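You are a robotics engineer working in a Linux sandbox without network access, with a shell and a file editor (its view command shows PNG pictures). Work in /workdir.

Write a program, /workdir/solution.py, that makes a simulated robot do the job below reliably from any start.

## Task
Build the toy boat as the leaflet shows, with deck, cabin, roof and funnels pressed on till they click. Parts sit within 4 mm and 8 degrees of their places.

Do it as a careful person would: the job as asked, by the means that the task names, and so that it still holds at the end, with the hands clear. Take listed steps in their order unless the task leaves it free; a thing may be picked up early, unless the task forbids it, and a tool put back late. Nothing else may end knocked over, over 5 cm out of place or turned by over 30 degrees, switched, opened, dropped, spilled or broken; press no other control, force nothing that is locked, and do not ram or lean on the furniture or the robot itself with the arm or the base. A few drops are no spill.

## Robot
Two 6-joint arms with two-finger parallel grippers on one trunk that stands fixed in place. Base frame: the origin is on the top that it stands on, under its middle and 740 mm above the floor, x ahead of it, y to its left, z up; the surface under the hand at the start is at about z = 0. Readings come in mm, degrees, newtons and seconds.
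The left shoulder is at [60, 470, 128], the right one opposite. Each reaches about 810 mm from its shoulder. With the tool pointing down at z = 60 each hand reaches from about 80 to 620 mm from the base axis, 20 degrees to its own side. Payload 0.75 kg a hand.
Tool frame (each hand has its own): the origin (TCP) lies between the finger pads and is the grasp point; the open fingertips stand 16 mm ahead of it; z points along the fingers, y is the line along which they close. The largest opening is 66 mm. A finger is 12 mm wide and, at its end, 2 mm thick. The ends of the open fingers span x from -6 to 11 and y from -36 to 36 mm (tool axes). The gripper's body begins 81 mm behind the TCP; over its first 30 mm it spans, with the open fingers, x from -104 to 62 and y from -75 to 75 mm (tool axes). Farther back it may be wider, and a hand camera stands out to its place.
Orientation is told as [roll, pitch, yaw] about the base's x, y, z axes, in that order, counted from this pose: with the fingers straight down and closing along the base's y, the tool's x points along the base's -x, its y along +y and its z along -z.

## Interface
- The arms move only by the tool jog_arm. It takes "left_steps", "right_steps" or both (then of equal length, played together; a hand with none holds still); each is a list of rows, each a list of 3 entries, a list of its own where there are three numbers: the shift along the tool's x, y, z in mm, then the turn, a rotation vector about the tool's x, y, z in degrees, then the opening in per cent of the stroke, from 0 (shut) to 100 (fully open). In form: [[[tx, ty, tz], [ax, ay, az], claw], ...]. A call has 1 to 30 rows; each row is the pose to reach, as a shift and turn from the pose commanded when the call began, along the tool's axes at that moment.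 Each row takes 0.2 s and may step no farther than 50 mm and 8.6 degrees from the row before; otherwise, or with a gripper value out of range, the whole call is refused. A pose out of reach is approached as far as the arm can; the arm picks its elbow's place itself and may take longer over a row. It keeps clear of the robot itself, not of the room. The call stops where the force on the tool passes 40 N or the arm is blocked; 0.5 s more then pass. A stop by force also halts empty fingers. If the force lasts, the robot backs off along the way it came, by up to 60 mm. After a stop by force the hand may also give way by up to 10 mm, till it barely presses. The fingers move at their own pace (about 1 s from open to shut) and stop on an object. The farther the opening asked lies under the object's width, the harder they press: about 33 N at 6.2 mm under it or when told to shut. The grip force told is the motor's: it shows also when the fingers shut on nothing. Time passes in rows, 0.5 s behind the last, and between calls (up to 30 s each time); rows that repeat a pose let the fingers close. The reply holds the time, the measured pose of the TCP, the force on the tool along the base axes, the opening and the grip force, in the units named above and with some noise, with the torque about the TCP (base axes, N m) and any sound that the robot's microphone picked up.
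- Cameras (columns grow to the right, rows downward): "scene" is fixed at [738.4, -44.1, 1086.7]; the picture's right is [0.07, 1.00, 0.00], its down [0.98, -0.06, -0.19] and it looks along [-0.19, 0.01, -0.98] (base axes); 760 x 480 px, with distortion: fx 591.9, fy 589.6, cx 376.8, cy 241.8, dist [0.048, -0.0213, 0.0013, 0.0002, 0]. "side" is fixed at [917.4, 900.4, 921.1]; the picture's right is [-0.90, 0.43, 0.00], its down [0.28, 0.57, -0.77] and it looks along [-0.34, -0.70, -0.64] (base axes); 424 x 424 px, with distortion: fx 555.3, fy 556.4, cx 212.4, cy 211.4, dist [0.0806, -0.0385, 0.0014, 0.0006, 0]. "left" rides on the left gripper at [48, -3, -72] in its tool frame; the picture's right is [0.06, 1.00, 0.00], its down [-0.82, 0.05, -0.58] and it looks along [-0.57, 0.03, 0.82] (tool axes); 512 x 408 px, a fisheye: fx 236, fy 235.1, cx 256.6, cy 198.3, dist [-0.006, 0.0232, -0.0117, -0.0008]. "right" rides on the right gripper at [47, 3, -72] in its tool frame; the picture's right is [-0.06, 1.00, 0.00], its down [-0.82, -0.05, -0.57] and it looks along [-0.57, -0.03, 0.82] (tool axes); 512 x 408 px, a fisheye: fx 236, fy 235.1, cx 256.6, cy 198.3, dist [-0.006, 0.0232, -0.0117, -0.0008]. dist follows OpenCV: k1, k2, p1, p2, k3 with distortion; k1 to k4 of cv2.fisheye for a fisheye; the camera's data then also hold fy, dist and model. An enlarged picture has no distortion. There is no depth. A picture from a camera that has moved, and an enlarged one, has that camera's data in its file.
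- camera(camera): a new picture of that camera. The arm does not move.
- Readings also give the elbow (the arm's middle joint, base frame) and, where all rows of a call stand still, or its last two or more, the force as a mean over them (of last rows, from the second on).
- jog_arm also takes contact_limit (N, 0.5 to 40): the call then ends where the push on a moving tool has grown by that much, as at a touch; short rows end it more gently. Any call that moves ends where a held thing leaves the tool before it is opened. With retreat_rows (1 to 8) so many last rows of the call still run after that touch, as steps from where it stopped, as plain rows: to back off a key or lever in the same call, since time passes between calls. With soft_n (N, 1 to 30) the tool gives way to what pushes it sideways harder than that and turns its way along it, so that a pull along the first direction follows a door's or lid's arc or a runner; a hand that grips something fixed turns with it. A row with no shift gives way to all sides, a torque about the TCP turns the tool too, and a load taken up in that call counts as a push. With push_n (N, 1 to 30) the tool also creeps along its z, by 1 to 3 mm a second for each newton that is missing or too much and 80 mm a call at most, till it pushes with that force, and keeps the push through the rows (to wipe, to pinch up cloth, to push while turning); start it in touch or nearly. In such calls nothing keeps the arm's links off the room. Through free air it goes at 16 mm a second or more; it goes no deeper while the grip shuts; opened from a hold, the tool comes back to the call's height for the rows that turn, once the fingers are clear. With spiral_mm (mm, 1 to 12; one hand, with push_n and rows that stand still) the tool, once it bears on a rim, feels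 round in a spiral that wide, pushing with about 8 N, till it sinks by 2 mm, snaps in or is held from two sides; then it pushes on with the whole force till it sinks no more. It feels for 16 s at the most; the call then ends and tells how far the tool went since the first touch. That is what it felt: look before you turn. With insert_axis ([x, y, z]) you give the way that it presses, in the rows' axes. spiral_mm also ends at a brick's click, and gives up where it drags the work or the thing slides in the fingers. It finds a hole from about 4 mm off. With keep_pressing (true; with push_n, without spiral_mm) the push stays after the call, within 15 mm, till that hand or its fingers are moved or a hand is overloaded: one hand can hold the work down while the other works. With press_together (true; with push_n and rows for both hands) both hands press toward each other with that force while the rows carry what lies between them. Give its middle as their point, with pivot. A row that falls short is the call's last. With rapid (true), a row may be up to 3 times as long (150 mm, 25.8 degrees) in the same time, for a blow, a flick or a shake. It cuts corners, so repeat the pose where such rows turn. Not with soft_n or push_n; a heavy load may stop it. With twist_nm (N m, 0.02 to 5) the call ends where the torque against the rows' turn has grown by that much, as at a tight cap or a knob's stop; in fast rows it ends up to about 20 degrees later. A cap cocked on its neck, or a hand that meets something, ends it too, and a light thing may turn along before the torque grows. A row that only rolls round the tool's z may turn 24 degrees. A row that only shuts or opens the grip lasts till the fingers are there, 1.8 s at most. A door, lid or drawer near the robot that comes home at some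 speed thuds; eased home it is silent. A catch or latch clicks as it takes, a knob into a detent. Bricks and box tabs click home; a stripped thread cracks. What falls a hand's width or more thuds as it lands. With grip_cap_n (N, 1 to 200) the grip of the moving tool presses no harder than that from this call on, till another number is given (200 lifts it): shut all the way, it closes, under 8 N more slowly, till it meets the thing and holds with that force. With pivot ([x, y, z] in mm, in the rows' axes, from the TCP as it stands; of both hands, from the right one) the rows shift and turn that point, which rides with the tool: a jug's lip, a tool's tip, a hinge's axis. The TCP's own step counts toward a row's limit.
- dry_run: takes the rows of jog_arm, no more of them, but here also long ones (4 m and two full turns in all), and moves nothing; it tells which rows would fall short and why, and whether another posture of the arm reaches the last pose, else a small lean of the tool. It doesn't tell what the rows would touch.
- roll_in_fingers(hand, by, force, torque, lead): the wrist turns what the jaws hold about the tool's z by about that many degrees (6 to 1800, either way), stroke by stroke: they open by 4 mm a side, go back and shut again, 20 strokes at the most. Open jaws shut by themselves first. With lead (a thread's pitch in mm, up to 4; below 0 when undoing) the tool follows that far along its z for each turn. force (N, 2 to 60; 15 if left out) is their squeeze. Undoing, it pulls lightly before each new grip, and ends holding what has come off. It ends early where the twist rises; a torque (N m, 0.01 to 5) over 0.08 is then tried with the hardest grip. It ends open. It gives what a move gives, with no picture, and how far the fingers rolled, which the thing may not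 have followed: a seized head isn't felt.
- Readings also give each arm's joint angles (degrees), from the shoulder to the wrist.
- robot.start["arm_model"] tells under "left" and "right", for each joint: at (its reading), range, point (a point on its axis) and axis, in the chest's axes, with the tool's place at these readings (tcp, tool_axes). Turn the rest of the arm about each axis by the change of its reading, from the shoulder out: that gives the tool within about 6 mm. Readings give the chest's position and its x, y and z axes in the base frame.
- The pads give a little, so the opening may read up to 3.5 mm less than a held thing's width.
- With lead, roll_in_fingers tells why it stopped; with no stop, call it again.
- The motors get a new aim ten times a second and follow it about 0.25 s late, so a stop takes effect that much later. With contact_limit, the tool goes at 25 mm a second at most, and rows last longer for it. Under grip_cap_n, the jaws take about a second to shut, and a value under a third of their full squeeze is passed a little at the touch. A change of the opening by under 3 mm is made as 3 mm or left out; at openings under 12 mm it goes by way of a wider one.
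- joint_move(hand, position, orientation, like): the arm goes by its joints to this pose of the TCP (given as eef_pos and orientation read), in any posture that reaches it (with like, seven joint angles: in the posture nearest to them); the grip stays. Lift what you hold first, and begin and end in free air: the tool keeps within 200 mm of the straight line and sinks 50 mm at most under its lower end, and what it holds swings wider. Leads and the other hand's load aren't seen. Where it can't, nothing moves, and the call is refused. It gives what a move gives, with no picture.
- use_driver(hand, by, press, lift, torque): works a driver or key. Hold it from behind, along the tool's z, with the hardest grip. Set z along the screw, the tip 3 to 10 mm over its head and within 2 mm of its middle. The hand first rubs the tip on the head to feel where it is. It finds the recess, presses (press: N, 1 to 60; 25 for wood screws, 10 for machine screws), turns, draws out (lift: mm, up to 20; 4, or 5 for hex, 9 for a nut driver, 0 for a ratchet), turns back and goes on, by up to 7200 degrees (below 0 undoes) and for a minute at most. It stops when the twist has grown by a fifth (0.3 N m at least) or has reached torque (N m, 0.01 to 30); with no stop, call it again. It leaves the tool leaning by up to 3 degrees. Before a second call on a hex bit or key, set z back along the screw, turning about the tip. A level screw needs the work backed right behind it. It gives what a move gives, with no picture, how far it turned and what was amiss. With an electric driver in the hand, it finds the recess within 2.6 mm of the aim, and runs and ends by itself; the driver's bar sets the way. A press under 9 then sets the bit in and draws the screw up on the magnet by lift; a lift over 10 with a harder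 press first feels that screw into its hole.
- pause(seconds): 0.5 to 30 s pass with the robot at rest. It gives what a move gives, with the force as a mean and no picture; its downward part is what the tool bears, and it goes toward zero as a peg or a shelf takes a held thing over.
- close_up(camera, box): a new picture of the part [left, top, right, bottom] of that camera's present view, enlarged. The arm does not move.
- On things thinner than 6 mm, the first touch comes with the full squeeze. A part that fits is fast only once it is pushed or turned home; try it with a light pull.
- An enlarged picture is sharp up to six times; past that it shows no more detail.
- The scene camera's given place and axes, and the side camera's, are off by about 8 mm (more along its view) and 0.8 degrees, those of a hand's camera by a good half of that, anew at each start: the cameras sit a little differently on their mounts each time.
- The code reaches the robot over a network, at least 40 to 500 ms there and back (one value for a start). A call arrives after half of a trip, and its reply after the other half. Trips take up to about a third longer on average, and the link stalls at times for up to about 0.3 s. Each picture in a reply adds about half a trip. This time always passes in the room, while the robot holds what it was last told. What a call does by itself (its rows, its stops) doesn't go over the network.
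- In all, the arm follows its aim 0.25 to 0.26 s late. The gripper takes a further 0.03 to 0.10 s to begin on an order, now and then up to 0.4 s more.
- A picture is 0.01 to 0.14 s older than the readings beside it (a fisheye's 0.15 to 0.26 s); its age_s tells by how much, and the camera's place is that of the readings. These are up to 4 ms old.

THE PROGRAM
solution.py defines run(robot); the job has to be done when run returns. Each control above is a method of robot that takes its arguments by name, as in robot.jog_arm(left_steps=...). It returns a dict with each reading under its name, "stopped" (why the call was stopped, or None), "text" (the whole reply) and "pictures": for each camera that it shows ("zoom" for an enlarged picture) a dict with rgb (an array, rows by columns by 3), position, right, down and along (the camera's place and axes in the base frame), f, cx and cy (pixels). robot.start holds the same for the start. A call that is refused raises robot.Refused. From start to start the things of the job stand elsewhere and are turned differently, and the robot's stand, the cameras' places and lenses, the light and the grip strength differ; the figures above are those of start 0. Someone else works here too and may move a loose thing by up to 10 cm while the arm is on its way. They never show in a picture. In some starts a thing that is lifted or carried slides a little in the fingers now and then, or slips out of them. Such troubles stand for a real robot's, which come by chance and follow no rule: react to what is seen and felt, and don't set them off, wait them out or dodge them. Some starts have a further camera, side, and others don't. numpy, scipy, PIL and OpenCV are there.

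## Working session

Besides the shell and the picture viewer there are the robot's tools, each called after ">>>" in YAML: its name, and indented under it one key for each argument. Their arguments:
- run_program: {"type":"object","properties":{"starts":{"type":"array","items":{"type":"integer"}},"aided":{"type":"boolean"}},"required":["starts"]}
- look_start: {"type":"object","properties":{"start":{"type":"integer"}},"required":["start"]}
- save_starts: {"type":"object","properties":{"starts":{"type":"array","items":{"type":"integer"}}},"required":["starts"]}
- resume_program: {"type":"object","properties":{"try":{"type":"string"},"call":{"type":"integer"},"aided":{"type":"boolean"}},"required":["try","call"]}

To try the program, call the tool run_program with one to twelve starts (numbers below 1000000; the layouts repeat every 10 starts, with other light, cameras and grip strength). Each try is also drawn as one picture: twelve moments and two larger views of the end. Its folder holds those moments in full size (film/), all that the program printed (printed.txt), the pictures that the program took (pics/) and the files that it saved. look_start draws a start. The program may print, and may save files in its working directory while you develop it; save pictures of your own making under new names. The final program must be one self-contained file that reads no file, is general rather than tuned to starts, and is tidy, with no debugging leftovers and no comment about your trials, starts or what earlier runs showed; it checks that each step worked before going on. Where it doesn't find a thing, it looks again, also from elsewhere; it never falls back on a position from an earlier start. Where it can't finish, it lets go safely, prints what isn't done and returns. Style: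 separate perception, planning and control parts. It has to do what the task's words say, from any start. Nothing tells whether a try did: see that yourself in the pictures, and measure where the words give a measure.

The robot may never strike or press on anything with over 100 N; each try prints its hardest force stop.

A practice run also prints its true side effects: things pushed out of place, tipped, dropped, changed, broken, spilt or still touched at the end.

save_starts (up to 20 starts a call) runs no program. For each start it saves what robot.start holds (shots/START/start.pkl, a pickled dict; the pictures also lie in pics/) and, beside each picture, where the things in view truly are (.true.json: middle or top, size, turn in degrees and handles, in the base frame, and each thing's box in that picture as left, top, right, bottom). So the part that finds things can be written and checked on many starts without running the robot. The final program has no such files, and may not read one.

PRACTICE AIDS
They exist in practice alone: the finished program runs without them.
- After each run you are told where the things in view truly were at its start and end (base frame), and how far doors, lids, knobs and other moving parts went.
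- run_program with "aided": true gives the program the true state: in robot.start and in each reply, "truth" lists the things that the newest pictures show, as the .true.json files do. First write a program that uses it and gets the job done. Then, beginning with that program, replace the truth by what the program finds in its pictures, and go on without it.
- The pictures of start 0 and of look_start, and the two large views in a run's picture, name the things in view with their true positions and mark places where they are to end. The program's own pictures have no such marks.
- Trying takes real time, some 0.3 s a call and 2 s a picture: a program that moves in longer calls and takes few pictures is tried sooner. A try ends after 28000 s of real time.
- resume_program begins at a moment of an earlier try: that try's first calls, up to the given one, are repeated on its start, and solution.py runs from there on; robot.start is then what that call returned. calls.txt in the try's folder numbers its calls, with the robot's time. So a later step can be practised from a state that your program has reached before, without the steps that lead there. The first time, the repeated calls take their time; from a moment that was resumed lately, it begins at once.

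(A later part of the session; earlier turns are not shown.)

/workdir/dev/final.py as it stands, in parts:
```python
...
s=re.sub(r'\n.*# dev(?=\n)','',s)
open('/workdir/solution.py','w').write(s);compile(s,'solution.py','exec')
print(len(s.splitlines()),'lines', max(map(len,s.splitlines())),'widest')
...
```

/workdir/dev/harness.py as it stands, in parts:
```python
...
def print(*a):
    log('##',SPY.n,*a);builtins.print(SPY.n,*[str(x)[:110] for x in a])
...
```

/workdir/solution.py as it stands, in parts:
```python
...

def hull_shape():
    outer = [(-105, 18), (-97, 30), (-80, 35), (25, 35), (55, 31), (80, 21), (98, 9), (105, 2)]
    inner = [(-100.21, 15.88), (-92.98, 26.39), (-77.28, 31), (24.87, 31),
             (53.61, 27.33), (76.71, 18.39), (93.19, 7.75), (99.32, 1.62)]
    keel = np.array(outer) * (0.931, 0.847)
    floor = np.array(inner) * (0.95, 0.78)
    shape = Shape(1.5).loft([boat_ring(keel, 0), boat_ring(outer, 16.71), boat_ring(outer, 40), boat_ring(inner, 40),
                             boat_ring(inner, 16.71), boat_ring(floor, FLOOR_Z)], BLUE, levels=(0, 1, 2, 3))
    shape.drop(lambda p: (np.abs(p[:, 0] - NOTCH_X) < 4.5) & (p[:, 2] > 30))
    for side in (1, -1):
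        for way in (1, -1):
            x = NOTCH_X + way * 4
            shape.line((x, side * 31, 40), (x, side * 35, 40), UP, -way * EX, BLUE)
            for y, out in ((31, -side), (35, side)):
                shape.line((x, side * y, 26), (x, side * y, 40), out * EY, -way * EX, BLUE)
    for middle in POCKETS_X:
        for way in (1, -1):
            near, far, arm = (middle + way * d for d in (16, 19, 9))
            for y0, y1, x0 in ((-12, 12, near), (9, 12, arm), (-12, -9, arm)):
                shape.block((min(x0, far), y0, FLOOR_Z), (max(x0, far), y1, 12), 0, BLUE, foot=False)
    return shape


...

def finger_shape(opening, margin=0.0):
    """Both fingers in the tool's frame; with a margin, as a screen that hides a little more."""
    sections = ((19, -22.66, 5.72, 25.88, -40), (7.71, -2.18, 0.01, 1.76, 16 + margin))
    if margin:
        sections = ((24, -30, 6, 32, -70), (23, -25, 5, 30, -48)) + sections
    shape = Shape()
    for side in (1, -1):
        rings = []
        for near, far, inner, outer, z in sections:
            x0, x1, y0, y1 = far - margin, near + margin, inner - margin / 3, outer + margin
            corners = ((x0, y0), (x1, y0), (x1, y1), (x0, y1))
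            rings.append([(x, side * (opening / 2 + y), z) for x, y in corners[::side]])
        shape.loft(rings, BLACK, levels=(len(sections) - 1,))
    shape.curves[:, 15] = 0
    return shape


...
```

View /tmp/m72.png

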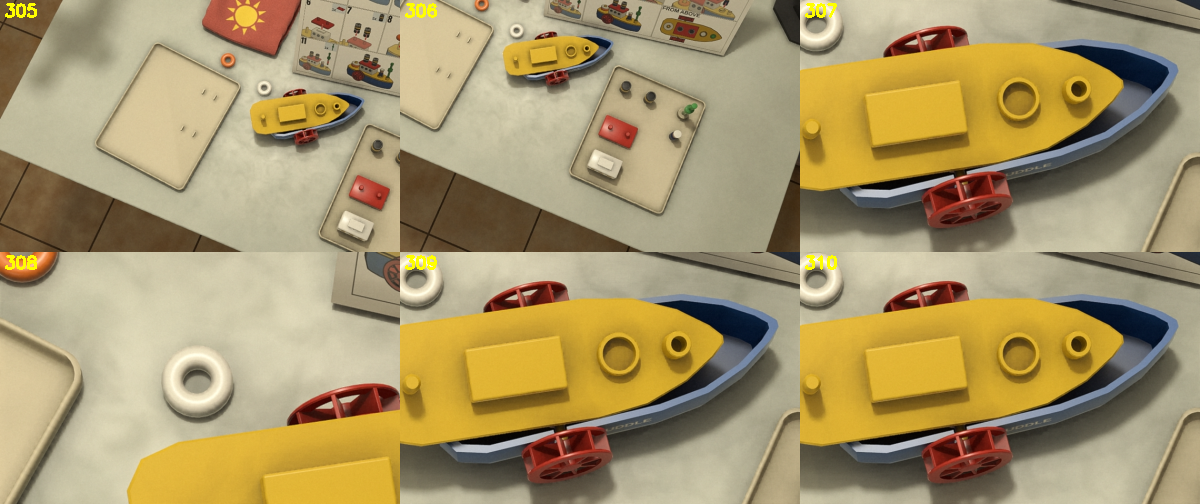

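```bash
cd /workdir && cat src/60_plan.py; sed -n 1,109p src/10_geometry.py
```

```text
# ======================================================================================
# Planning: room for the hand and the arm, grasps and routes
# ======================================================================================

PINCH = np.array([2.7, 0, 10.5])
TIP_AHEAD = 16.0
SPAN_LIMIT = 592.0
BEAM_BEND = 11.3 * DEG
TILTS = np.array([-30, -20, -10, 0, 10, 15, 20, 25, 30, 35, 40, 45]) * DEG


def tool_pose(place, heading, tilt):
    """The hand with its pinch at a place; a positive tilt points the fingers along the heading."""
    return pose(turn(UP * heading) @ turn(-EY * tilt) @ FINGERS_DOWN, place) @ shift(*-PINCH)


def hand_solids(opening):
    """Boxes in the tool's frame: back z, front z, and x and y limits at the back and the front."""
    h = opening / 2
    return np.array([[-40, TIP_AHEAD, -23, 19, h, h + 26, -2.2, 7.7, h, h + 2],
                     [-40, TIP_AHEAD, -23, 19, -h - 26, -h, -2.2, 7.7, -h - 2, -h],
                     [-60, -40, -30, 25, h, h + 32, -23, 19, h, h + 26],
                     [-60, -40, -30, 25, -h - 32, -h, -23, 19, -h - 26, -h],
                     [-80, -60] + [-30, 26, -h - 32, h + 32] * 2,
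                     [-100, -79] + [-32, 32, -76, 76] * 2,
                     [-100, -62] + [30, 64, -15, 15] * 2,
                     [-145, -81] + [-112, -30, -25, 25] * 2,
                     [-215, -95] + [-35, 35, -40, 40] * 2], float)


def solid_corners(solids):
    return solids[:, [(2 + 4 * end + i, 4 + 4 * end + j, end) for end in (0, 1) for i in (0, 1) for j in (0, 1)]]


def solid_gaps(solids, points, most=17.0):
    """How near the points come to each solid, up to a most."""
    corners, near = solid_corners(solids), True
    for values, low, high in zip(points.T.astype(np.float32), corners.min(1).T - most, corners.max(1).T + most):
        near = near & (values > np.float32(low)[:, None]) & (values < np.float32(high)[:, None])
    solid, point = np.divmod(np.flatnonzero(near), len(points) or 1)
    (x, y, z), rows = points[point].T, solids[solid].T
    share = np.clip((z - rows[0]) / (rows[1] - rows[0]), 0, 1)
    x0, x1, y0, y1 = rows[2:6] + share * (rows[6:] - rows[2:6])
    squares = sum(np.maximum(np.maximum(low - v, v - high), 0) ** 2
                  for v, low, high in ((x, x0, x1), (y, y0, y1), (z, *rows[:2])))
    return np.sqrt([squares[solid == k].min(initial=most ** 2) for k in range(len(solids))])


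def leaflet_gap(points):
    """How far points are from the wedge between the shoulders that is left to the leaflet."""
    x, y, z = np.moveaxis(points, -1, 0)
    outside = np.maximum([145 - x, np.abs(y - 113) - 259, z - 268], 0)
    return np.maximum(np.linalg.norm(outside, axis=0), (x - 318) * 0.882 + z * 0.47)


def swing_of(linkage, tool):
    """The bearing of the wrist from the shoulder, and the hand's heading counted from it."""
    out = tool[:3, 3] - linkage.lengths[2] * tool[:3, 2] - linkage.shoulder
    bearing = np.arctan2(out[1], out[0])
    return bearing, wrapped(np.arctan2(-tool[0, 1], tool[1, 1]) - bearing)


def arm_margin(linkage, tool):
    """The least of what is left of the arm's reach, of its wrist's bend and of its links' room over the leaflet."""
    upper, fore, hand = linkage.lengths
    wrist = tool[:3, 3] - hand * tool[:3, 2]
    out = wrist - linkage.shoulder
    span, level = np.linalg.norm(out), unit(out * (1, 1, 0))
    if not 280 < span < SPAN_LIMIT:
        return min(SPAN_LIMIT - span, span - 280)
    rise = np.arcsin(out[2] / span) + np.arccos((upper ** 2 + span ** 2 - fore ** 2) / (2 * upper * span))
    elbow = linkage.shoulder + upper * (np.cos(rise) * level + np.sin(rise) * UP)
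    beam = np.cos(rise + BEAM_BEND) * level + np.sin(rise + BEAM_BEND) * UP
    forearm, aside = (wrist - elbow) / fore, np.array([-level[1], level[0], 0])
    ahead, across, under = np.array([forearm, aside, forearm[2] * level - (forearm @ level) * UP]) @ tool[:3, 2]
    return min(SPAN_LIMIT - span, 600 * (ahead + 0.5), 600 * (under + 0.6 * abs(across) - 0.17),
               3 * (leaflet_gap(linkage.shoulder + np.arange(100, 300, 8)[:, None] * beam).min() - 23),
               leaflet_gap(np.linspace(elbow, wrist, 8)).min() - 45)


class Clutter:
    """The things that stand about, as points."""

    def __init__(self, placed):
        self.points = np.vstack([np.zeros((0, 3))] + [carry(frame, thing.cloud()) for thing, frame in placed])

    def near(self, place, radius):
        nearby = Clutter([])
        nearby.points = self.points[np.linalg.norm(self.points[:, :2] - place[:2], axis=1) < radius]
        return nearby

    def gaps(self, tool, solids, leeway=0.0):
        """How near each solid comes to the parts or the leaflet, and, but for the fingers, the trays."""
        corners = carry(tool, solid_corners(solids))
        gaps = solid_gaps(solids, carry(inverse(tool), self.points))
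        gaps = np.minimum(gaps, leaflet_gap(corners).min(1) + 3 * leeway)
        gaps[2:] = np.minimum(gaps[2:], corners[2:, :, 2].min(1) - 18)
        return gaps


class Stance:
    """A way for the hand to be at a hold: its pose in the part's frame, its opening and its cost."""

    def __init__(self, hold, grasp, opening, cost):
        self.hold, self.grasp, self.opening, self.cost = hold, grasp, opening, cost


def grasp_pose(pinch, heading, tilt, floor):
    """The hand at a pinch, drawn back as far as keeps the fingertips off the floor."""
    grasp = tool_pose(pinch, heading, tilt)
    lowest = carry(grasp, [(-2.2, 0, TIP_AHEAD), (7.7, 0, TIP_AHEAD)])[:, 2].min()
    return grasp @ shift(0, 0, -max(0, floor + 0.3 - lowest) / np.cos(tilt))


class Site:
    """A part at a pose among other things, where a hand is to come down from `lift` above."""

    def __init__(self, part, frame, others, lift, leeway=0.0):
        self.frame, self.lift, self.leeway = frame, lift, leeway
        self.clutter, self.stances = Clutter(others + [(part, frame)]).near(frame[:3, 3], 230), {}

    def strain(self, arm, grasp):
        """The cost of a grasp to the arm; infinite if it cannot reach."""
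        tool = self.frame @ grasp
        reach, swing = arm_margin(arm.linkage, tool), abs(swing_of(arm.linkage, tool)[1])
        if reach > -2 * self.leeway:
            reach = min(reach, arm_margin(arm.linkage, raised(tool, self.lift)))
        if swing > (150 + 3 * self.leeway) * DEG or reach <= -2 * self.leeway:
            return np.inf
        return max(0, 30 - reach) / 3 + swing / (25 * DEG) + max(0, 135 * DEG - lean_of(tool)) / DEG

    def stance(self, hold, grasp):
        """The stance with that grasp; its cost is infinite if there is no room for the hand."""
        if grasp.tobytes() not in self.stances:
            for spare in (14, 10, 6):
                opening = min(hold.width + spare, STROKE)
                gaps = np.min([self.clutter.gaps(raised(self.frame @ grasp, height), hand_solids(opening), self.leeway)
                               for height in (0, 15, 35)], axis=0)
                fingers, body = gaps[:2].min(), gaps[2:].min()
                cramped, fits = body < 4 - self.leeway, fingers > min(spare / 2 - 1, 3) - self.leeway / 2
                if cramped or fits:
                    break
            cost = max(0, 16 - body) + 2 * max(0, 6 - fingers) + (14 - spare) / 2
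            self.stances[grasp.tobytes()] = Stance(hold, grasp, opening, cost if fits and not cramped else np.inf)
        return self.stances[grasp.tobytes()]


def plan_leg(arms, part, holds, start, goals, others, good=0.0, leeway=0.0):
    """The arm and the stance with which to take a part at `start`, and which of the goals for; or None.

    `others` lists the other things with their poses.  A cost under `good` is good enough; the
    leeway cuts down the room that the hand and the arm keep.
    """
    here = Site(part, start, others, 45, leeway)
    theres = [Site(part, goal, others, part.depth + 20, leeway) for goal in goals]
    options = []
    for arm, hold, tilt in itertools.product(arms, holds, TILTS):
        turns = np.zeros(1) if hold.pinch[:2].any() else part.turns
        steps = np.round(turns * len(hold.headings) / (2 * np.pi)).astype(int)
        grasps = [grasp_pose(hold.pinch, heading, tilt, part.foot) for heading in hold.headings]
        takes = np.array([here.strain(arm, grasp) for grasp in grasps])
        takes += abs(tilt - 8 * DEG) / (3 * DEG) + 10 * (hold in part.handles)
        for there in theres if np.isfinite(takes).any() else []:
            puts = [there.strain(arm, grasp) for grasp in grasps]
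            options += [(takes[k] + puts[j], arm, hold, grasps[k], there, grasps[j])
                        for k in range(len(grasps)) for j in (k + steps) % len(grasps)]
    best, least = None, np.inf
    for strain, arm, hold, take, there, put in sorted(options, key=lambda option: option[0]):
        if strain >= least or least < good:
            break
        cost = strain + here.stance(hold, take).cost
        if cost < least and cost + there.stance(hold, put).cost < least:
            best, least = (arm, here.stance(hold, take), there.frame), cost + there.stance(hold, put).cost
    return best


def plan_put(arm, goal, others):
    """The turn on its goal and the stance with which to put down the part that an arm holds, or None."""
    part = arm.held
    site, best, least = Site(part, goal, others, part.depth + 20, 3.0), None, np.inf
    for spin in (upright((0, 0, 0), angle) for angle in part.turns):
        grasp = spin @ inverse(part.local)
        strain = site.strain(arm, grasp)
        if strain < least and strain + site.stance(arm.hold, grasp).cost < least:
            best, least = (spin, site.stance(arm.hold, grasp)), strain + site.stance(arm.hold, grasp).cost
    return best


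def room_round(places, others):
    """How far each place is from the nearest outline of these things, as seen from above."""
    rings = [cv2.convexHull(carry(frame, thing.cloud())[:, :2].astype(np.float32)) for thing, frame in others]
    return np.array([min((-cv2.pointPolygonTest(ring, place[:2], True) for ring in rings), default=np.inf)
                     for place in places])


def free_spots(part, arms, others):
    """Poses for a part on a tray or between the trays, with room round them, the handiest for these arms first."""
    places = grid((350, 620, -440, 340), 10)
    rims = room_round(places, [other for other in others if not isinstance(other[0], Part)])
    room = np.minimum(room_round(places, [other for other in others if isinstance(other[0], Part)]), np.abs(rims))
    room = np.minimum(room - np.linalg.norm(part.cloud()[:, :2], axis=1).max(), 30)
    places[rims < 0, 2] = TRAY_FLOOR
    cost = np.max([np.linalg.norm(places - arm.linkage.shoulder, axis=1) for arm in arms], axis=0) - 3 * room
    cost += 2 * np.maximum(385 - places[:, 0], 0) + 100 * (rims < 0)
    cost[(room < 8) | (rims > 0) & (np.abs(places[:, 1] + 60) > 200)] = np.inf
    for _ in range(16):
        best = cost.argmin()
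        if np.isinf(cost[best]):
            return
        out = places[best] - arms[0].linkage.shoulder
        for heading in [heading_of(part.pose)] + [np.arctan2(out[1], out[0]) + handy for handy in part.handy]:
            yield upright(places[best] - part.foot * UP, heading)
        cost[np.linalg.norm(places - places[best], axis=1) < 25] = np.inf


def lookouts(arms, place, others):
    """Up to two poses, each with its arm, from which a hand's camera sees a place from different sides."""
    clutter, options, chosen = Clutter(others), [], []
    for arm, heading, height in itertools.product(arms, ANY_WAY, (150, 180)):
        tool = tool_pose(np.r_[place, height] - 120 * turn(UP * heading) @ EX, heading, -15 * DEG)
        swing, reach = abs(swing_of(arm.linkage, tool)[1]), arm_margin(arm.linkage, tool)
        if swing < 100 * DEG and reach > 10 and clutter.gaps(tool, hand_solids(STROKE)).min() > 16:
            options.append((swing + height, heading, arm, tool))
    for _, heading, arm, tool in sorted(options, key=lambda option: option[0]):
        if len(chosen) < 2 and all(abs(wrapped(heading - other)) > 40 * DEG for other in chosen):
            chosen.append(heading)
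            yield arm, tool


def glide(linkage, start, goal, share):
    """A pose part of the way between two, turning the way that the wrist's limits allow."""
    change = sum(swing_of(linkage, goal)) - sum(swing_of(linkage, start))
    rest = turn_vector(start[:3, :3].T @ turn(-UP * change) @ goal[:3, :3])
    return pose(turn(UP * change * share) @ start[:3, :3] @ turn(rest * share),
                start[:3, 3] + share * (goal[:3, 3] - start[:3, 3]))


def plan_route(linkage, start, goal, solids, clutter):
    """Poses a row apart: up, across as low as there is room, and down."""
    def line(first, second, pace):
        count = int(np.linalg.norm(second[:3, 3] - first[:3, 3]) / pace) + 1
        return [raised(first, (second[2, 3] - first[2, 3]) * (k + 1) / count) for k in range(count)]

    swing = sum(swing_of(linkage, goal)) - sum(swing_of(linkage, start))
    turning = abs(swing) + np.linalg.norm(turn_vector(start[:3, :3].T @ turn(-UP * swing) @ goal[:3, :3]))
    count = int(max(np.linalg.norm(goal[:3, 3] - start[:3, 3]) / 25, turning / (7 * DEG))) + 2
    best, least = None, np.inf
    for height in min(start[2, 3], goal[2, 3]) + np.array([0, 20, 40, 60, 85, 110, 140]):
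        first, last = (raised(end, max(0, height - end[2, 3])) for end in (start, goal))
        for inward in (0, 30, 60, 100):
            if height + inward / 2 > least:
                break
            across = [glide(linkage, first, last, k / count) for k in range(count + 1)]
            for k, row in enumerate(across):
                row[:2, 3] += inward * np.sin(np.pi * k / count) * unit(linkage.shoulder[:2] - row[:2, 3])
            cost = height + inward / 2 + 30 * sum(max(0, -arm_margin(linkage, row)) for row in across)
            for row in across if cost < least else []:
                cost += 30 * max(0, 16 - clutter.near(row[:3, 3], 200).gaps(row, solids).min())
            if cost < least:
                best, least = line(start, first, 20) + across[1:] + line(last, goal, 20), cost
    return best
"""Build the toy boat of the leaflet with two arms and their hand cameras.

Lengths are in mm.  A pose is a 4 x 4 matrix; a twist is a small motion (shift, turn in
radians) along a pose's own axes.
"""
import itertools

import cv2
import numpy as np
from scipy.optimize import lsq_linear
from scipy.spatial.transform import Rotation

# ======================================================================================
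# Geometry
# ======================================================================================

DEG = np.pi / 180
EX, EY, UP = np.eye(3)
FINGERS_DOWN = np.diag([-1.0, 1.0, -1.0])


def unit(v):
    v = np.asarray(v, float)
    return v / np.maximum(np.linalg.norm(v, axis=-1, keepdims=True), 1e-12)


def turn(vector):
    return cv2.Rodrigues(np.asarray(vector, float).reshape(3, 1))[0]


def turn_vector(matrix):
    return Rotation.from_matrix(matrix).as_rotvec()


def pose(rotation=np.eye(3), place=(0, 0, 0)):
    result = np.eye(4)
    result[:3, :3], result[:3, 3] = rotation, place
    return result


def shift(x, y, z):
    return pose(place=(x, y, z))


def raised(frame, height):
    return shift(0, 0, height) @ frame


def upright(place, heading):
    return pose(turn(UP * heading), place)


def heading_of(frame):
    return np.arctan2(frame[1, 0] - frame[0, 1], frame[0, 0] + frame[1, 1])


def lean_of(frame):
    return np.arccos(np.clip(frame[2, 2], -1, 1))


def wrapped(angle, period=2 * np.pi):
    return (angle + period / 2) % period - period / 2


def inverse(frame):
    return pose(frame[:3, :3].T, -frame[:3, :3].T @ frame[:3, 3])


def carry(frame, points):
    return np.asarray(points, float) @ frame[:3, :3].T + frame[:3, 3]


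def grid(area, pitch):
    """Places on the table top within an area's least and greatest x and y."""
    return np.mgrid[area[0]:area[1]:pitch, area[2]:area[3]:pitch, 0:1].reshape(3, -1).T.astype(float)


def twisted(frame, twist):
    return frame @ pose(turn(twist[3:]), twist[:3])


def twist_between(first, second):
    step = inverse(first) @ second
    return np.r_[step[:3, 3], turn_vector(step[:3, :3])]


def twist_map(frame):
    """The matrix that tells a twist of `frame` along the axes of its parent."""
    rotation = frame[:3, :3]
    result = np.zeros((6, 6))
    result[:3, :3] = result[3:, 3:] = rotation
    result[:3, 3:] = np.cross(frame[:3, 3], rotation.T).T
    return result


def spread(shifts, turns_deg):
    """The covariance of a twist from its standard deviations."""
    return np.diag(np.r_[np.ones(3) * shifts, np.ones(3) * turns_deg * DEG] ** 2)


def oddness(twist, doubt):
    """The square of how many standard deviations a twist is long."""
    return twist @ np.linalg.solve(doubt, twist)


def resting_spread(frame, slide, spin_deg, height=0.7, lean_deg=0.4):
    """The covariance of a pose that rests on a level floor."""
    axes = twist_map(pose(frame[:3, :3].T))
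    return axes @ spread((slide, slide, height), (lean_deg, lean_deg, spin_deg)) @ axes.T
```

```bash
cd /workdir && cat src/70_arm.py; python - <<'E'
s=open('/workdir/solution.py').read()
a=s.index('def hull_shape');b=s.index('def finger_shape')
print(s[a-900:b])
E
```

```text
# ======================================================================================
# Control: one arm with soft, sticky joints
# ======================================================================================

STROKE = 66.0
SHOULDER = 1
SAG = np.array([0, -1.36, -0.46, 0, 0, 0]) * DEG
SLIDING = np.array([0.13, 1.13, 0.42, 0.1, 0.2, 0.15]) * DEG
STICKING = np.array([0.2, 1.36, 0.55, 0.3, 0.42, 0.3]) * DEG
LOAD_SLOPE, USUAL_ANGLE = np.array([0, 0.55, 0, 0, 0, 0]), 30 * DEG
STIFFNESS = np.array([230, 200, 230, 40, 105, 8]) * 1000.0
CREEP_TIME = 27.0
HAND_PLAY = spread(0.35, 0.12)


class Trouble(Exception):
    """A step did not work out."""


def read_pose(reply, side):
    rotation = Rotation.from_euler("xyz", reply[side + "_orientation"], degrees=True).as_matrix()
    return pose(rotation @ FINGERS_DOWN, reply[side + "_eef_pos"])


class Arm:
    """Moves the true hand, as the filter knows it, by leading each joint by its sag and friction."""

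    def __init__(self, robot, side, world):
        start = robot.start
        self.robot, self.side, self.world = robot, side, world
        chest = pose(np.array(start["chest axes"], float).T, start["chest position"])
        self.linkage = Linkage(side + " arm", start["arm_model"][side], chest)
        world.put(self.linkage, None, np.eye(4), np.diag(np.array([0.7, 0.7, 1, 1.3, 1.6, 2.5]) * DEG) ** 2)
        self.hand = world.put(Body(side + " hand"), self.linkage, np.eye(4), HAND_PLAY)
        self.camera, self.held, self.hold, self.adrift = None, None, None, True
        self.take(start)
        self.command, self.opening, self.sag = self.linkage.reading, STROKE, SAG.copy()

    def take(self, reply):
        self.angles = reply[self.side + "_joint angles"]
        self.linkage.take(read_pose(reply, self.side), np.radians(self.angles)[Linkage.TURNING])
        self.width, self.force = reply[self.side + "_grip_width"], np.array(reply[self.side + "_wrist_force"], float)
        if self.held and any(sound in str(reply.get("heard")) for sound in ("snap", "click")):
            self.held.clicked = self.held.clicks and np.linalg.norm(self.held.miss()[:3]) < 6

    def load(self, change=0.0):
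        """The factor on each joint's sag and friction: the shoulder bears more the farther it reaches out."""
        return 1 + LOAD_SLOPE * (self.linkage.joints + change - USUAL_ANGLE)

    def allowance(self, friction=0.0, change=0.0):
        """The lead that makes up for the sag and that friction, after that change of the joints."""
        return self.load(change) * (self.sag + friction)

    def engage(self):
        """Command a pose outright, so that the command is known from here on."""
        self.command, self.adrift = self.linkage.moved(self.allowance()), False
        angles = Rotation.from_matrix(self.command[:3, :3] @ FINGERS_DOWN).as_euler("xyz", degrees=True)
        self.take(self.robot.joint_move(hand=self.side, position=self.command[:3, 3].tolist(),
                                        orientation=angles.tolist(), like=self.angles))

    def send(self, commands, opening=None):
        """Play commanded poses as rows."""
        self.opening = self.opening if opening is None else float(np.clip(opening, 0, STROKE))
        rows, last = [], self.command
        for command in commands:
            step = twist_between(last, command)
            count = int(max(np.linalg.norm(step[:3]) / 48, np.linalg.norm(step[3:]) / (8.3 * DEG))) + 1
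            rows += [twisted(last, step * (k + 1) / count) for k in range(count)]
            last = command
        for batch in np.array_split(rows, len(rows) // 22 + 1):
            steps = [twist_between(self.command, row) for row in batch]
            steps = [[s[:3].tolist(), np.degrees(s[3:]).tolist(), 100 * self.opening / STROKE] for s in steps]
            before, reply = self.linkage.joints, self.robot.jog_arm(**{self.side + "_steps": steps})
            self.take(reply)
            self.world.fade(self.hand, np.exp(-np.linalg.norm(self.linkage.joints - before) / (25 * DEG)), HAND_PLAY)
            self.command = self.linkage.reading if reply["stopped"] else batch[-1]
            if reply["stopped"]:
                self.adrift = True
                raise Trouble(f"the {self.side} arm was {reply['stopped'].split(';')[0]}")
            if self.held and not self.hold.fills(min(self.width, self.hold.width)):
                raise Trouble(f"the {self.held.name} has slipped")

    def grip(self, opening):
        """Open or shut the fingers, with the arm at ease."""
        self.send([self.command], opening)

    def lead(self):
        """How far each joint's command lies ahead of the joint."""
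        linkage = self.linkage
        aim = linkage.forward(linkage.joints)[0] @ inverse(linkage.reading) @ self.command
        return linkage.solve(aim, linkage.joints) - linkage.joints

    def change_for(self, target, change=np.zeros(6)):
        """The change of the joints that brings the true hand to the target."""
        linkage = self.linkage
        aim = linkage.forward(linkage.joints)[0] @ inverse(linkage.reading) @ target @ inverse(self.hand.local)
        return linkage.solve(aim, linkage.joints + linkage.offsets + change) - linkage.joints - linkage.offsets

    def lead_for(self, force):
        """The lead with which the pinch pushes on something with a force told in the base frame."""
        force = force @ self.hand.pose[:3, :3]
        return self.linkage.slope.T @ np.r_[force, np.cross(PINCH, force)] / STIFFNESS

    def follow(self, targets, opening=None, push=0.0):
        """Move the true hand through poses a row apart; at the last, push down with so many newtons."""
        changes = [np.zeros(6)]
        for target in targets:
            changes.append(self.change_for(target, changes[-1]))
        ways = np.tanh(np.diff(changes, axis=0) / (0.05 * DEG))
        changes.append(changes[-1])
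        leads = [self.allowance(SLIDING * way, change) for way, change in zip((ways[0], *ways, ways[-1]), changes)]
        leads[-1] = leads[-1] + self.lead_for(-UP * push)
        before = self.linkage.joints
        self.send([self.linkage.moved(change + lead) for change, lead in zip(changes, leads)], opening)
        if not (push or self.adrift):
            sliding = (np.abs(self.linkage.joints - before) > 0.7 * DEG) & (np.abs(ways[-1]) > 0.9)
            surprise = np.clip(self.lead() - leads[-1], -0.6 * STICKING, 0.6 * STICKING)
            self.sag += np.array([0.1, 0.25, 0.4, 0.2, 0.2, 0.1]) * sliding * surprise

    def rise(self, height):
        self.go(raised(self.hand.pose, height), 8)

    def go(self, target, pace=25.0, **options):
        """Move the true hand along a straight line, `pace` mm a row."""
        start = self.hand.pose
        step = twist_between(start, target)
        count = int(max(np.linalg.norm(step[:3]) / pace, np.linalg.norm(step[3:]) / (6 * DEG))) + 1
        self.follow([twisted(start, step * (k + 1) / count) for k in range(count)], **options)

    def arc(self, tip):
        """The twist of a frame that rides on the hand, as the shoulder alone raises it by 1 mm; and that turn."""
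        twist = twist_map(inverse(tip)) @ self.linkage.slope[:, SHOULDER]
        rise = (self.hand.pose @ tip)[2, :3] @ twist[:3]
        return twist / rise, np.eye(6)[SHOULDER] / rise

    def dip(self, tip, depth):
        """Lower the hand by the shoulder alone, so that no other joint's friction makes it stray."""
        change = -depth * self.arc(tip)[1]
        shares = np.minimum(np.arange(int(depth) + 3) / depth, 1)
        self.send([self.linkage.moved(self.allowance(SLIDING * np.sign(change)) + share * change) for share in shares])

    def press(self, force, rows=4):
        """Push straight down where the hand is, rising to that force over the rows."""
        down = np.linalg.solve(self.linkage.slope, np.r_[-UP @ self.hand.pose[:3, :3], 0, 0, 0])
        lead = self.allowance(SLIDING * np.tanh(down / (0.05 * DEG)))
        forces = force * np.minimum(np.arange(1, rows + 3) / rows, 1)
        self.send([self.linkage.moved(lead + self.lead_for(-UP * push)) for push in forces])

    def ease(self):
        """Stop pushing."""
        self.send([self.linkage.moved(self.allowance())])

    def trim(self, tip, target, tolerance, tries=3):
        """Bring an upright frame that rides on the hand to a target, within tolerances along its axes.

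        Height is counted along the shoulder's arc.  A joint that breaks free jumps by about a
        millimetre, so the last of the way is crept.
        """
        height = np.eye(6)[2]
        weights = (np.eye(6) - np.outer(self.arc(tip)[0] - height, height)) / tolerance[:, None]
        for _ in range(tries):
            miss = weights @ twist_between(self.hand.pose @ tip, target)
            if np.abs(miss).max() <= 1:
                return True
            slope = weights @ twist_map(inverse(tip)) @ self.linkage.slope
            leads, seconds = creep_plan(slope, miss)
            if seconds < 14:
                self.send([self.linkage.moved(self.allowance(leads))] * int(np.clip(5 * seconds - 5, 1, 21)))
            else:
                change = sparse_change(slope, miss)
                stickier = np.clip(np.sign(change) * (self.lead() / self.load() - self.sag) - STICKING, 0, 0.3 * DEG)
                lead = np.maximum(np.abs(change) / self.load() + SLIDING, 1.05 * STICKING) + stickier
                self.send([self.linkage.moved(self.allowance(np.sign(change) * lead))] * 2)
        return False


def creep_plan(slope, miss):
    """The leads, within the joints' friction, that soonest make up the miss, and how long that takes."""
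    rates = 0.75 * STICKING / CREEP_TIME
    for seconds in (1.5, 2.2, 3.3, 5, 7, 10, 13, 20):
        shares = lsq_linear(np.vstack([slope * rates * seconds, 0.1 * np.eye(6)]), np.r_[miss, np.zeros(6)], (-1, 1)).x
        if np.abs(slope @ (shares * rates * seconds) - miss).max() < 0.7:
            break
    return shares * rates * CREEP_TIME, seconds


def sparse_change(slope, miss):
    """The joint change that leaves the least miss, when each joint that jumps has its price."""
    best, least = np.zeros(6), np.inf
    for chosen in range(1, 64):
        moving = [k for k in range(6) if chosen >> k & 1]
        part = slope[:, moving]
        change = np.linalg.solve(part.T @ part + np.eye(len(moving)) / (2 * DEG) ** 2, part.T @ miss)
        scatter = np.linalg.norm(part * (STICKING - SLIDING)[moving], axis=0)
        cost = np.sum((part @ change - miss) ** 2) + np.sum(scatter ** 2) / 4
        if cost < least:
            best, least = np.zeros(6), cost
            best[moving] = change
    return best
m across the edge."""
        pixels, moved, ahead = (view.project(carry(frame, self.points + 0.1 * d))
                                for d in (0, self.normals, self.along))
        tangent = unit(ahead - pixels)
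        normal = tangent[:, ::-1] * (1, -1)
        scale = 10 * ((moved - pixels) * normal).sum(1)
        return pixels, normal * np.sign(scale)[:, None], tangent, np.abs(scale)


# ======================================================================================
# Perception: the parts of the kit and the fingers
# ======================================================================================

BLUE, YELLOW, RED, ORANGE, GREEN, BLACK, WHITE, GREY, NAVY, PLAIN = range(10)
NEUTRAL = (BLACK, WHITE, GREY, NAVY)


def boat_ring(half, z):
    half = np.array(half, float)
    ring = np.vstack([half * (1, -1), half[::-1]])
    return np.c_[ring, np.full(len(ring), z)]


def hull_shape():
    outer = [(-105, 18), (-97, 30), (-80, 35), (25, 35), (55, 31), (80, 21), (98, 9), (105, 2)]
    inner = [(-100.21, 15.88), (-92.98, 26.39), (-77.28, 31), (24.87, 31),
             (53.61, 27.33), (76.71, 18.39), (93.19, 7.75), (99.32, 1.62)]
    keel = np.array(outer) * (0.931, 0.847)
    floor = np.array(inner) * (0.95, 0.78)
    shape = Shape(1.5).loft([boat_ring(keel, 0), boat_ring(outer, 16.71), boat_ring(outer, 40), boat_ring(inner, 40),
                             boat_ring(inner, 16.71), boat_ring(floor, FLOOR_Z)], BLUE, levels=(0, 1, 2, 3))
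    shape.drop(lambda p: (np.abs(p[:, 0] - NOTCH_X) < 4.5) & (p[:, 2] > 30))
    for side in (1, -1):
        for way in (1, -1):
            x = NOTCH_X + way * 4
            shape.line((x, side * 31, 40), (x, side * 35, 40), UP, -way * EX, BLUE)
            for y, out in ((31, -side), (35, side)):
                shape.line((x, side * y, 26), (x, side * y, 40), out * EY, -way * EX, BLUE)
    for middle in POCKETS_X:
        for way in (1, -1):
            near, far, arm = (middle + way * d for d in (16, 19, 9))
            for y0, y1, x0 in ((-12, 12, near), (9, 12, arm), (-12, -9, arm)):
                shape.block((min(x0, far), y0, FLOOR_Z), (max(x0, far), y1, 12), 0, BLUE, foot=False)
    return shape


def deck_shape():
    edge = [(-105, 18), (-97, 30), (-80, 35), (25, 35), (55, 31), (80, 21), (98, 9), (105, 2)]
    top = np.array(edge) * (0.998, 0.98)
    shape = Shape(1.5).loft([boat_ring(edge, 4.94), boat_ring(edge, 6.93), boat_ring(top, DECK_TOP)], YELLOW)
    shape.cover([boat_ring(np.array(edge) * (0.9, 0.8), z) for z in (0, 4.94)], YELLOW)
    shape.curves[:, 15] = 0
    shape.step = 1.0
    shape.block((CABIN_X - 27.82, -14.75, DECK_TOP), (CABIN_X + 27.82, 14.75, 21.15), 0.38, YELLOW, foot=False)
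    shape.lathe([(4.87, DECK_TOP, None), (4.87, 30.72, 0), (3.27, 35, 0)], YELLOW, (POST_X, 0))
    shape.lathe([(11.89, DECK_TOP, None), (11.89, 16.42, 0.4), (9.39, 16.42, 0.4), (9.39, DECK_TOP, None)],
                YELLOW, (CUP_X, 0))
    shape.lathe([(7.06, DECK_TOP, None), (7.06, 23.58, 0.4), (4.15, 23.58, 0.4), (4.15, DECK_TOP, None)],
                YELLOW, (SOCKET_X, 0))
    return shape


def axle_shape():
    half = Shape().lathe([(6.09, 0, None), (6.09, 25.88, 0.5), (2.93, 25.88, None), (2.93, 37.66, 0)], YELLOW)
    for low, high in ((37.66, 39.78), (51.49, 53.5)):
        half.lathe([(18.75, low + 0.3, None), (18.75, low, 0), (25.5, low, 0), (25.5, high, 0), (18.75, high, 0),
                    (18.75, high - 0.3, None)], RED, sides=16)
    half.lathe([(22, 39.78, None), (22, 51.49, None)], RED)
    return Shape().add(half, pose(turn(EY * np.pi / 2))).add(half, pose(turn(-EY * np.pi / 2)))


def ballast_shape(length, width, height):
    """Its glossy sides mirror what is round it, so only the top counts as grey."""
    x, y = length / 2, width / 2
    shape = Shape().block((-x, -y, 0), (x, y, height - 1), 0.8, PLAIN, crease=0.5)
    shape.drop(lambda p: p[:, 2] > height - 2.1)
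    return shape.block((0.4 - x, 0.4 - y, height - 1.6), (x - 0.4, y - 0.4, height), 0.7, GREY, crease=0)


def cabin_shape():
    shape = Shape().block((-33, -19.95, 0), (33, 19.95, CABIN_TOP), 2.71, WHITE, crease=0.3)
    shape.block((-16.64, -9.21, CABIN_TOP), (16.64, 9.21, 39), 2.63, WHITE, foot=False)
    porthole = Shape().lathe([(5.5, 0, None), (5.5, 0.89, 0), (3.87, 0.89, 0), (3.87, 0.1, None)], PLAIN, sides=6)
    for side in (1, -1):
        for x in (-19.03, 0, 19.03):
            shape.add(porthole, pose(turn(-side * EX * np.pi / 2), (x, side * 19.95, 21.33)))
    return shape


def roof_shape():
    shape = Shape().block((-38, -24.94, 0), (38, 24.94, ROOF_TOP), 4.2, RED, crease=0.2)
    for x in (-PEG_X, PEG_X):
        shape.lathe([(4.9, ROOF_TOP, None), (4.9, 18.13, 0), (3.54, 22, 0)], RED, (x, 0))
    return shape


def funnel_shape():
    return Shape().lathe([(10.44, 0, 0.5), (10.44, 20.28, 0), (10.44, 26.95, 0), (10.44, 36, 0.8),
                          (7.81, 36, 0.4), (7.81, 30, None)], [PLAIN, YELLOW, BLACK, BLACK, BLACK, BLACK])


def buoy_shape(paint):
    return Shape().lathe([(6.56, 5, None), (6.56, 0, 4.15), (16.33, 0, 4.06), (16.33, 10, 4.06), (6.56, 10, 4.15),
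                          (6.56, 5, None)], paint, capped=False)


def captain_shape():
    shape = Shape().lathe([(8.81, 0, 1), (8.81, 19.97, 0), (7.25, 26.99, 0)], [PLAIN, NAVY, NAVY])
    shape.add(Shape().lathe([(8.81, 19.97 - 0.5, 0), (8.81 - 0.1, 19.97, None)], NAVY, crease=0))
    shape.lathe([(7.66, 22.97, 6.55), (7.66, 36.23, None)], PLAIN)
    return shape.lathe([(8.28, 36.23, 0.6), (8.28, 41, 0.6)], WHITE)


def mast_shape():
    shape = Shape().lathe([(3.81, 0, 1), (3.81, 48.76, None)], GREEN)
    shape.lathe([(9.31, 48.76, 1.68), (9.31, 63.03, 1.68), (3.98, 63.03, None), (3.98, 85.17, 0)], GREEN)
    return shape.lathe([(5.8, 85.17, 0.19), (5.8, 93, 0.19)], GREEN)


def tray_shape():
    def ring(inset, z):
        x, y, cut = 110 - inset, 135 - inset, 6
        corner = np.array([(x, y - cut), (x - cut, y)])
        return np.c_[np.vstack([corner, corner[::-1] * (-1, 1), -corner, corner[::-1] * (1, -1)]), np.full(8, z)]

    return Shape(3.0).loft([ring(3, 0), ring(0, TRAY_RIM), ring(3, TRAY_RIM), ring(5, TRAY_FLOOR)], PLAIN,
                           levels=(1, 2, 3), uprights=False)
```

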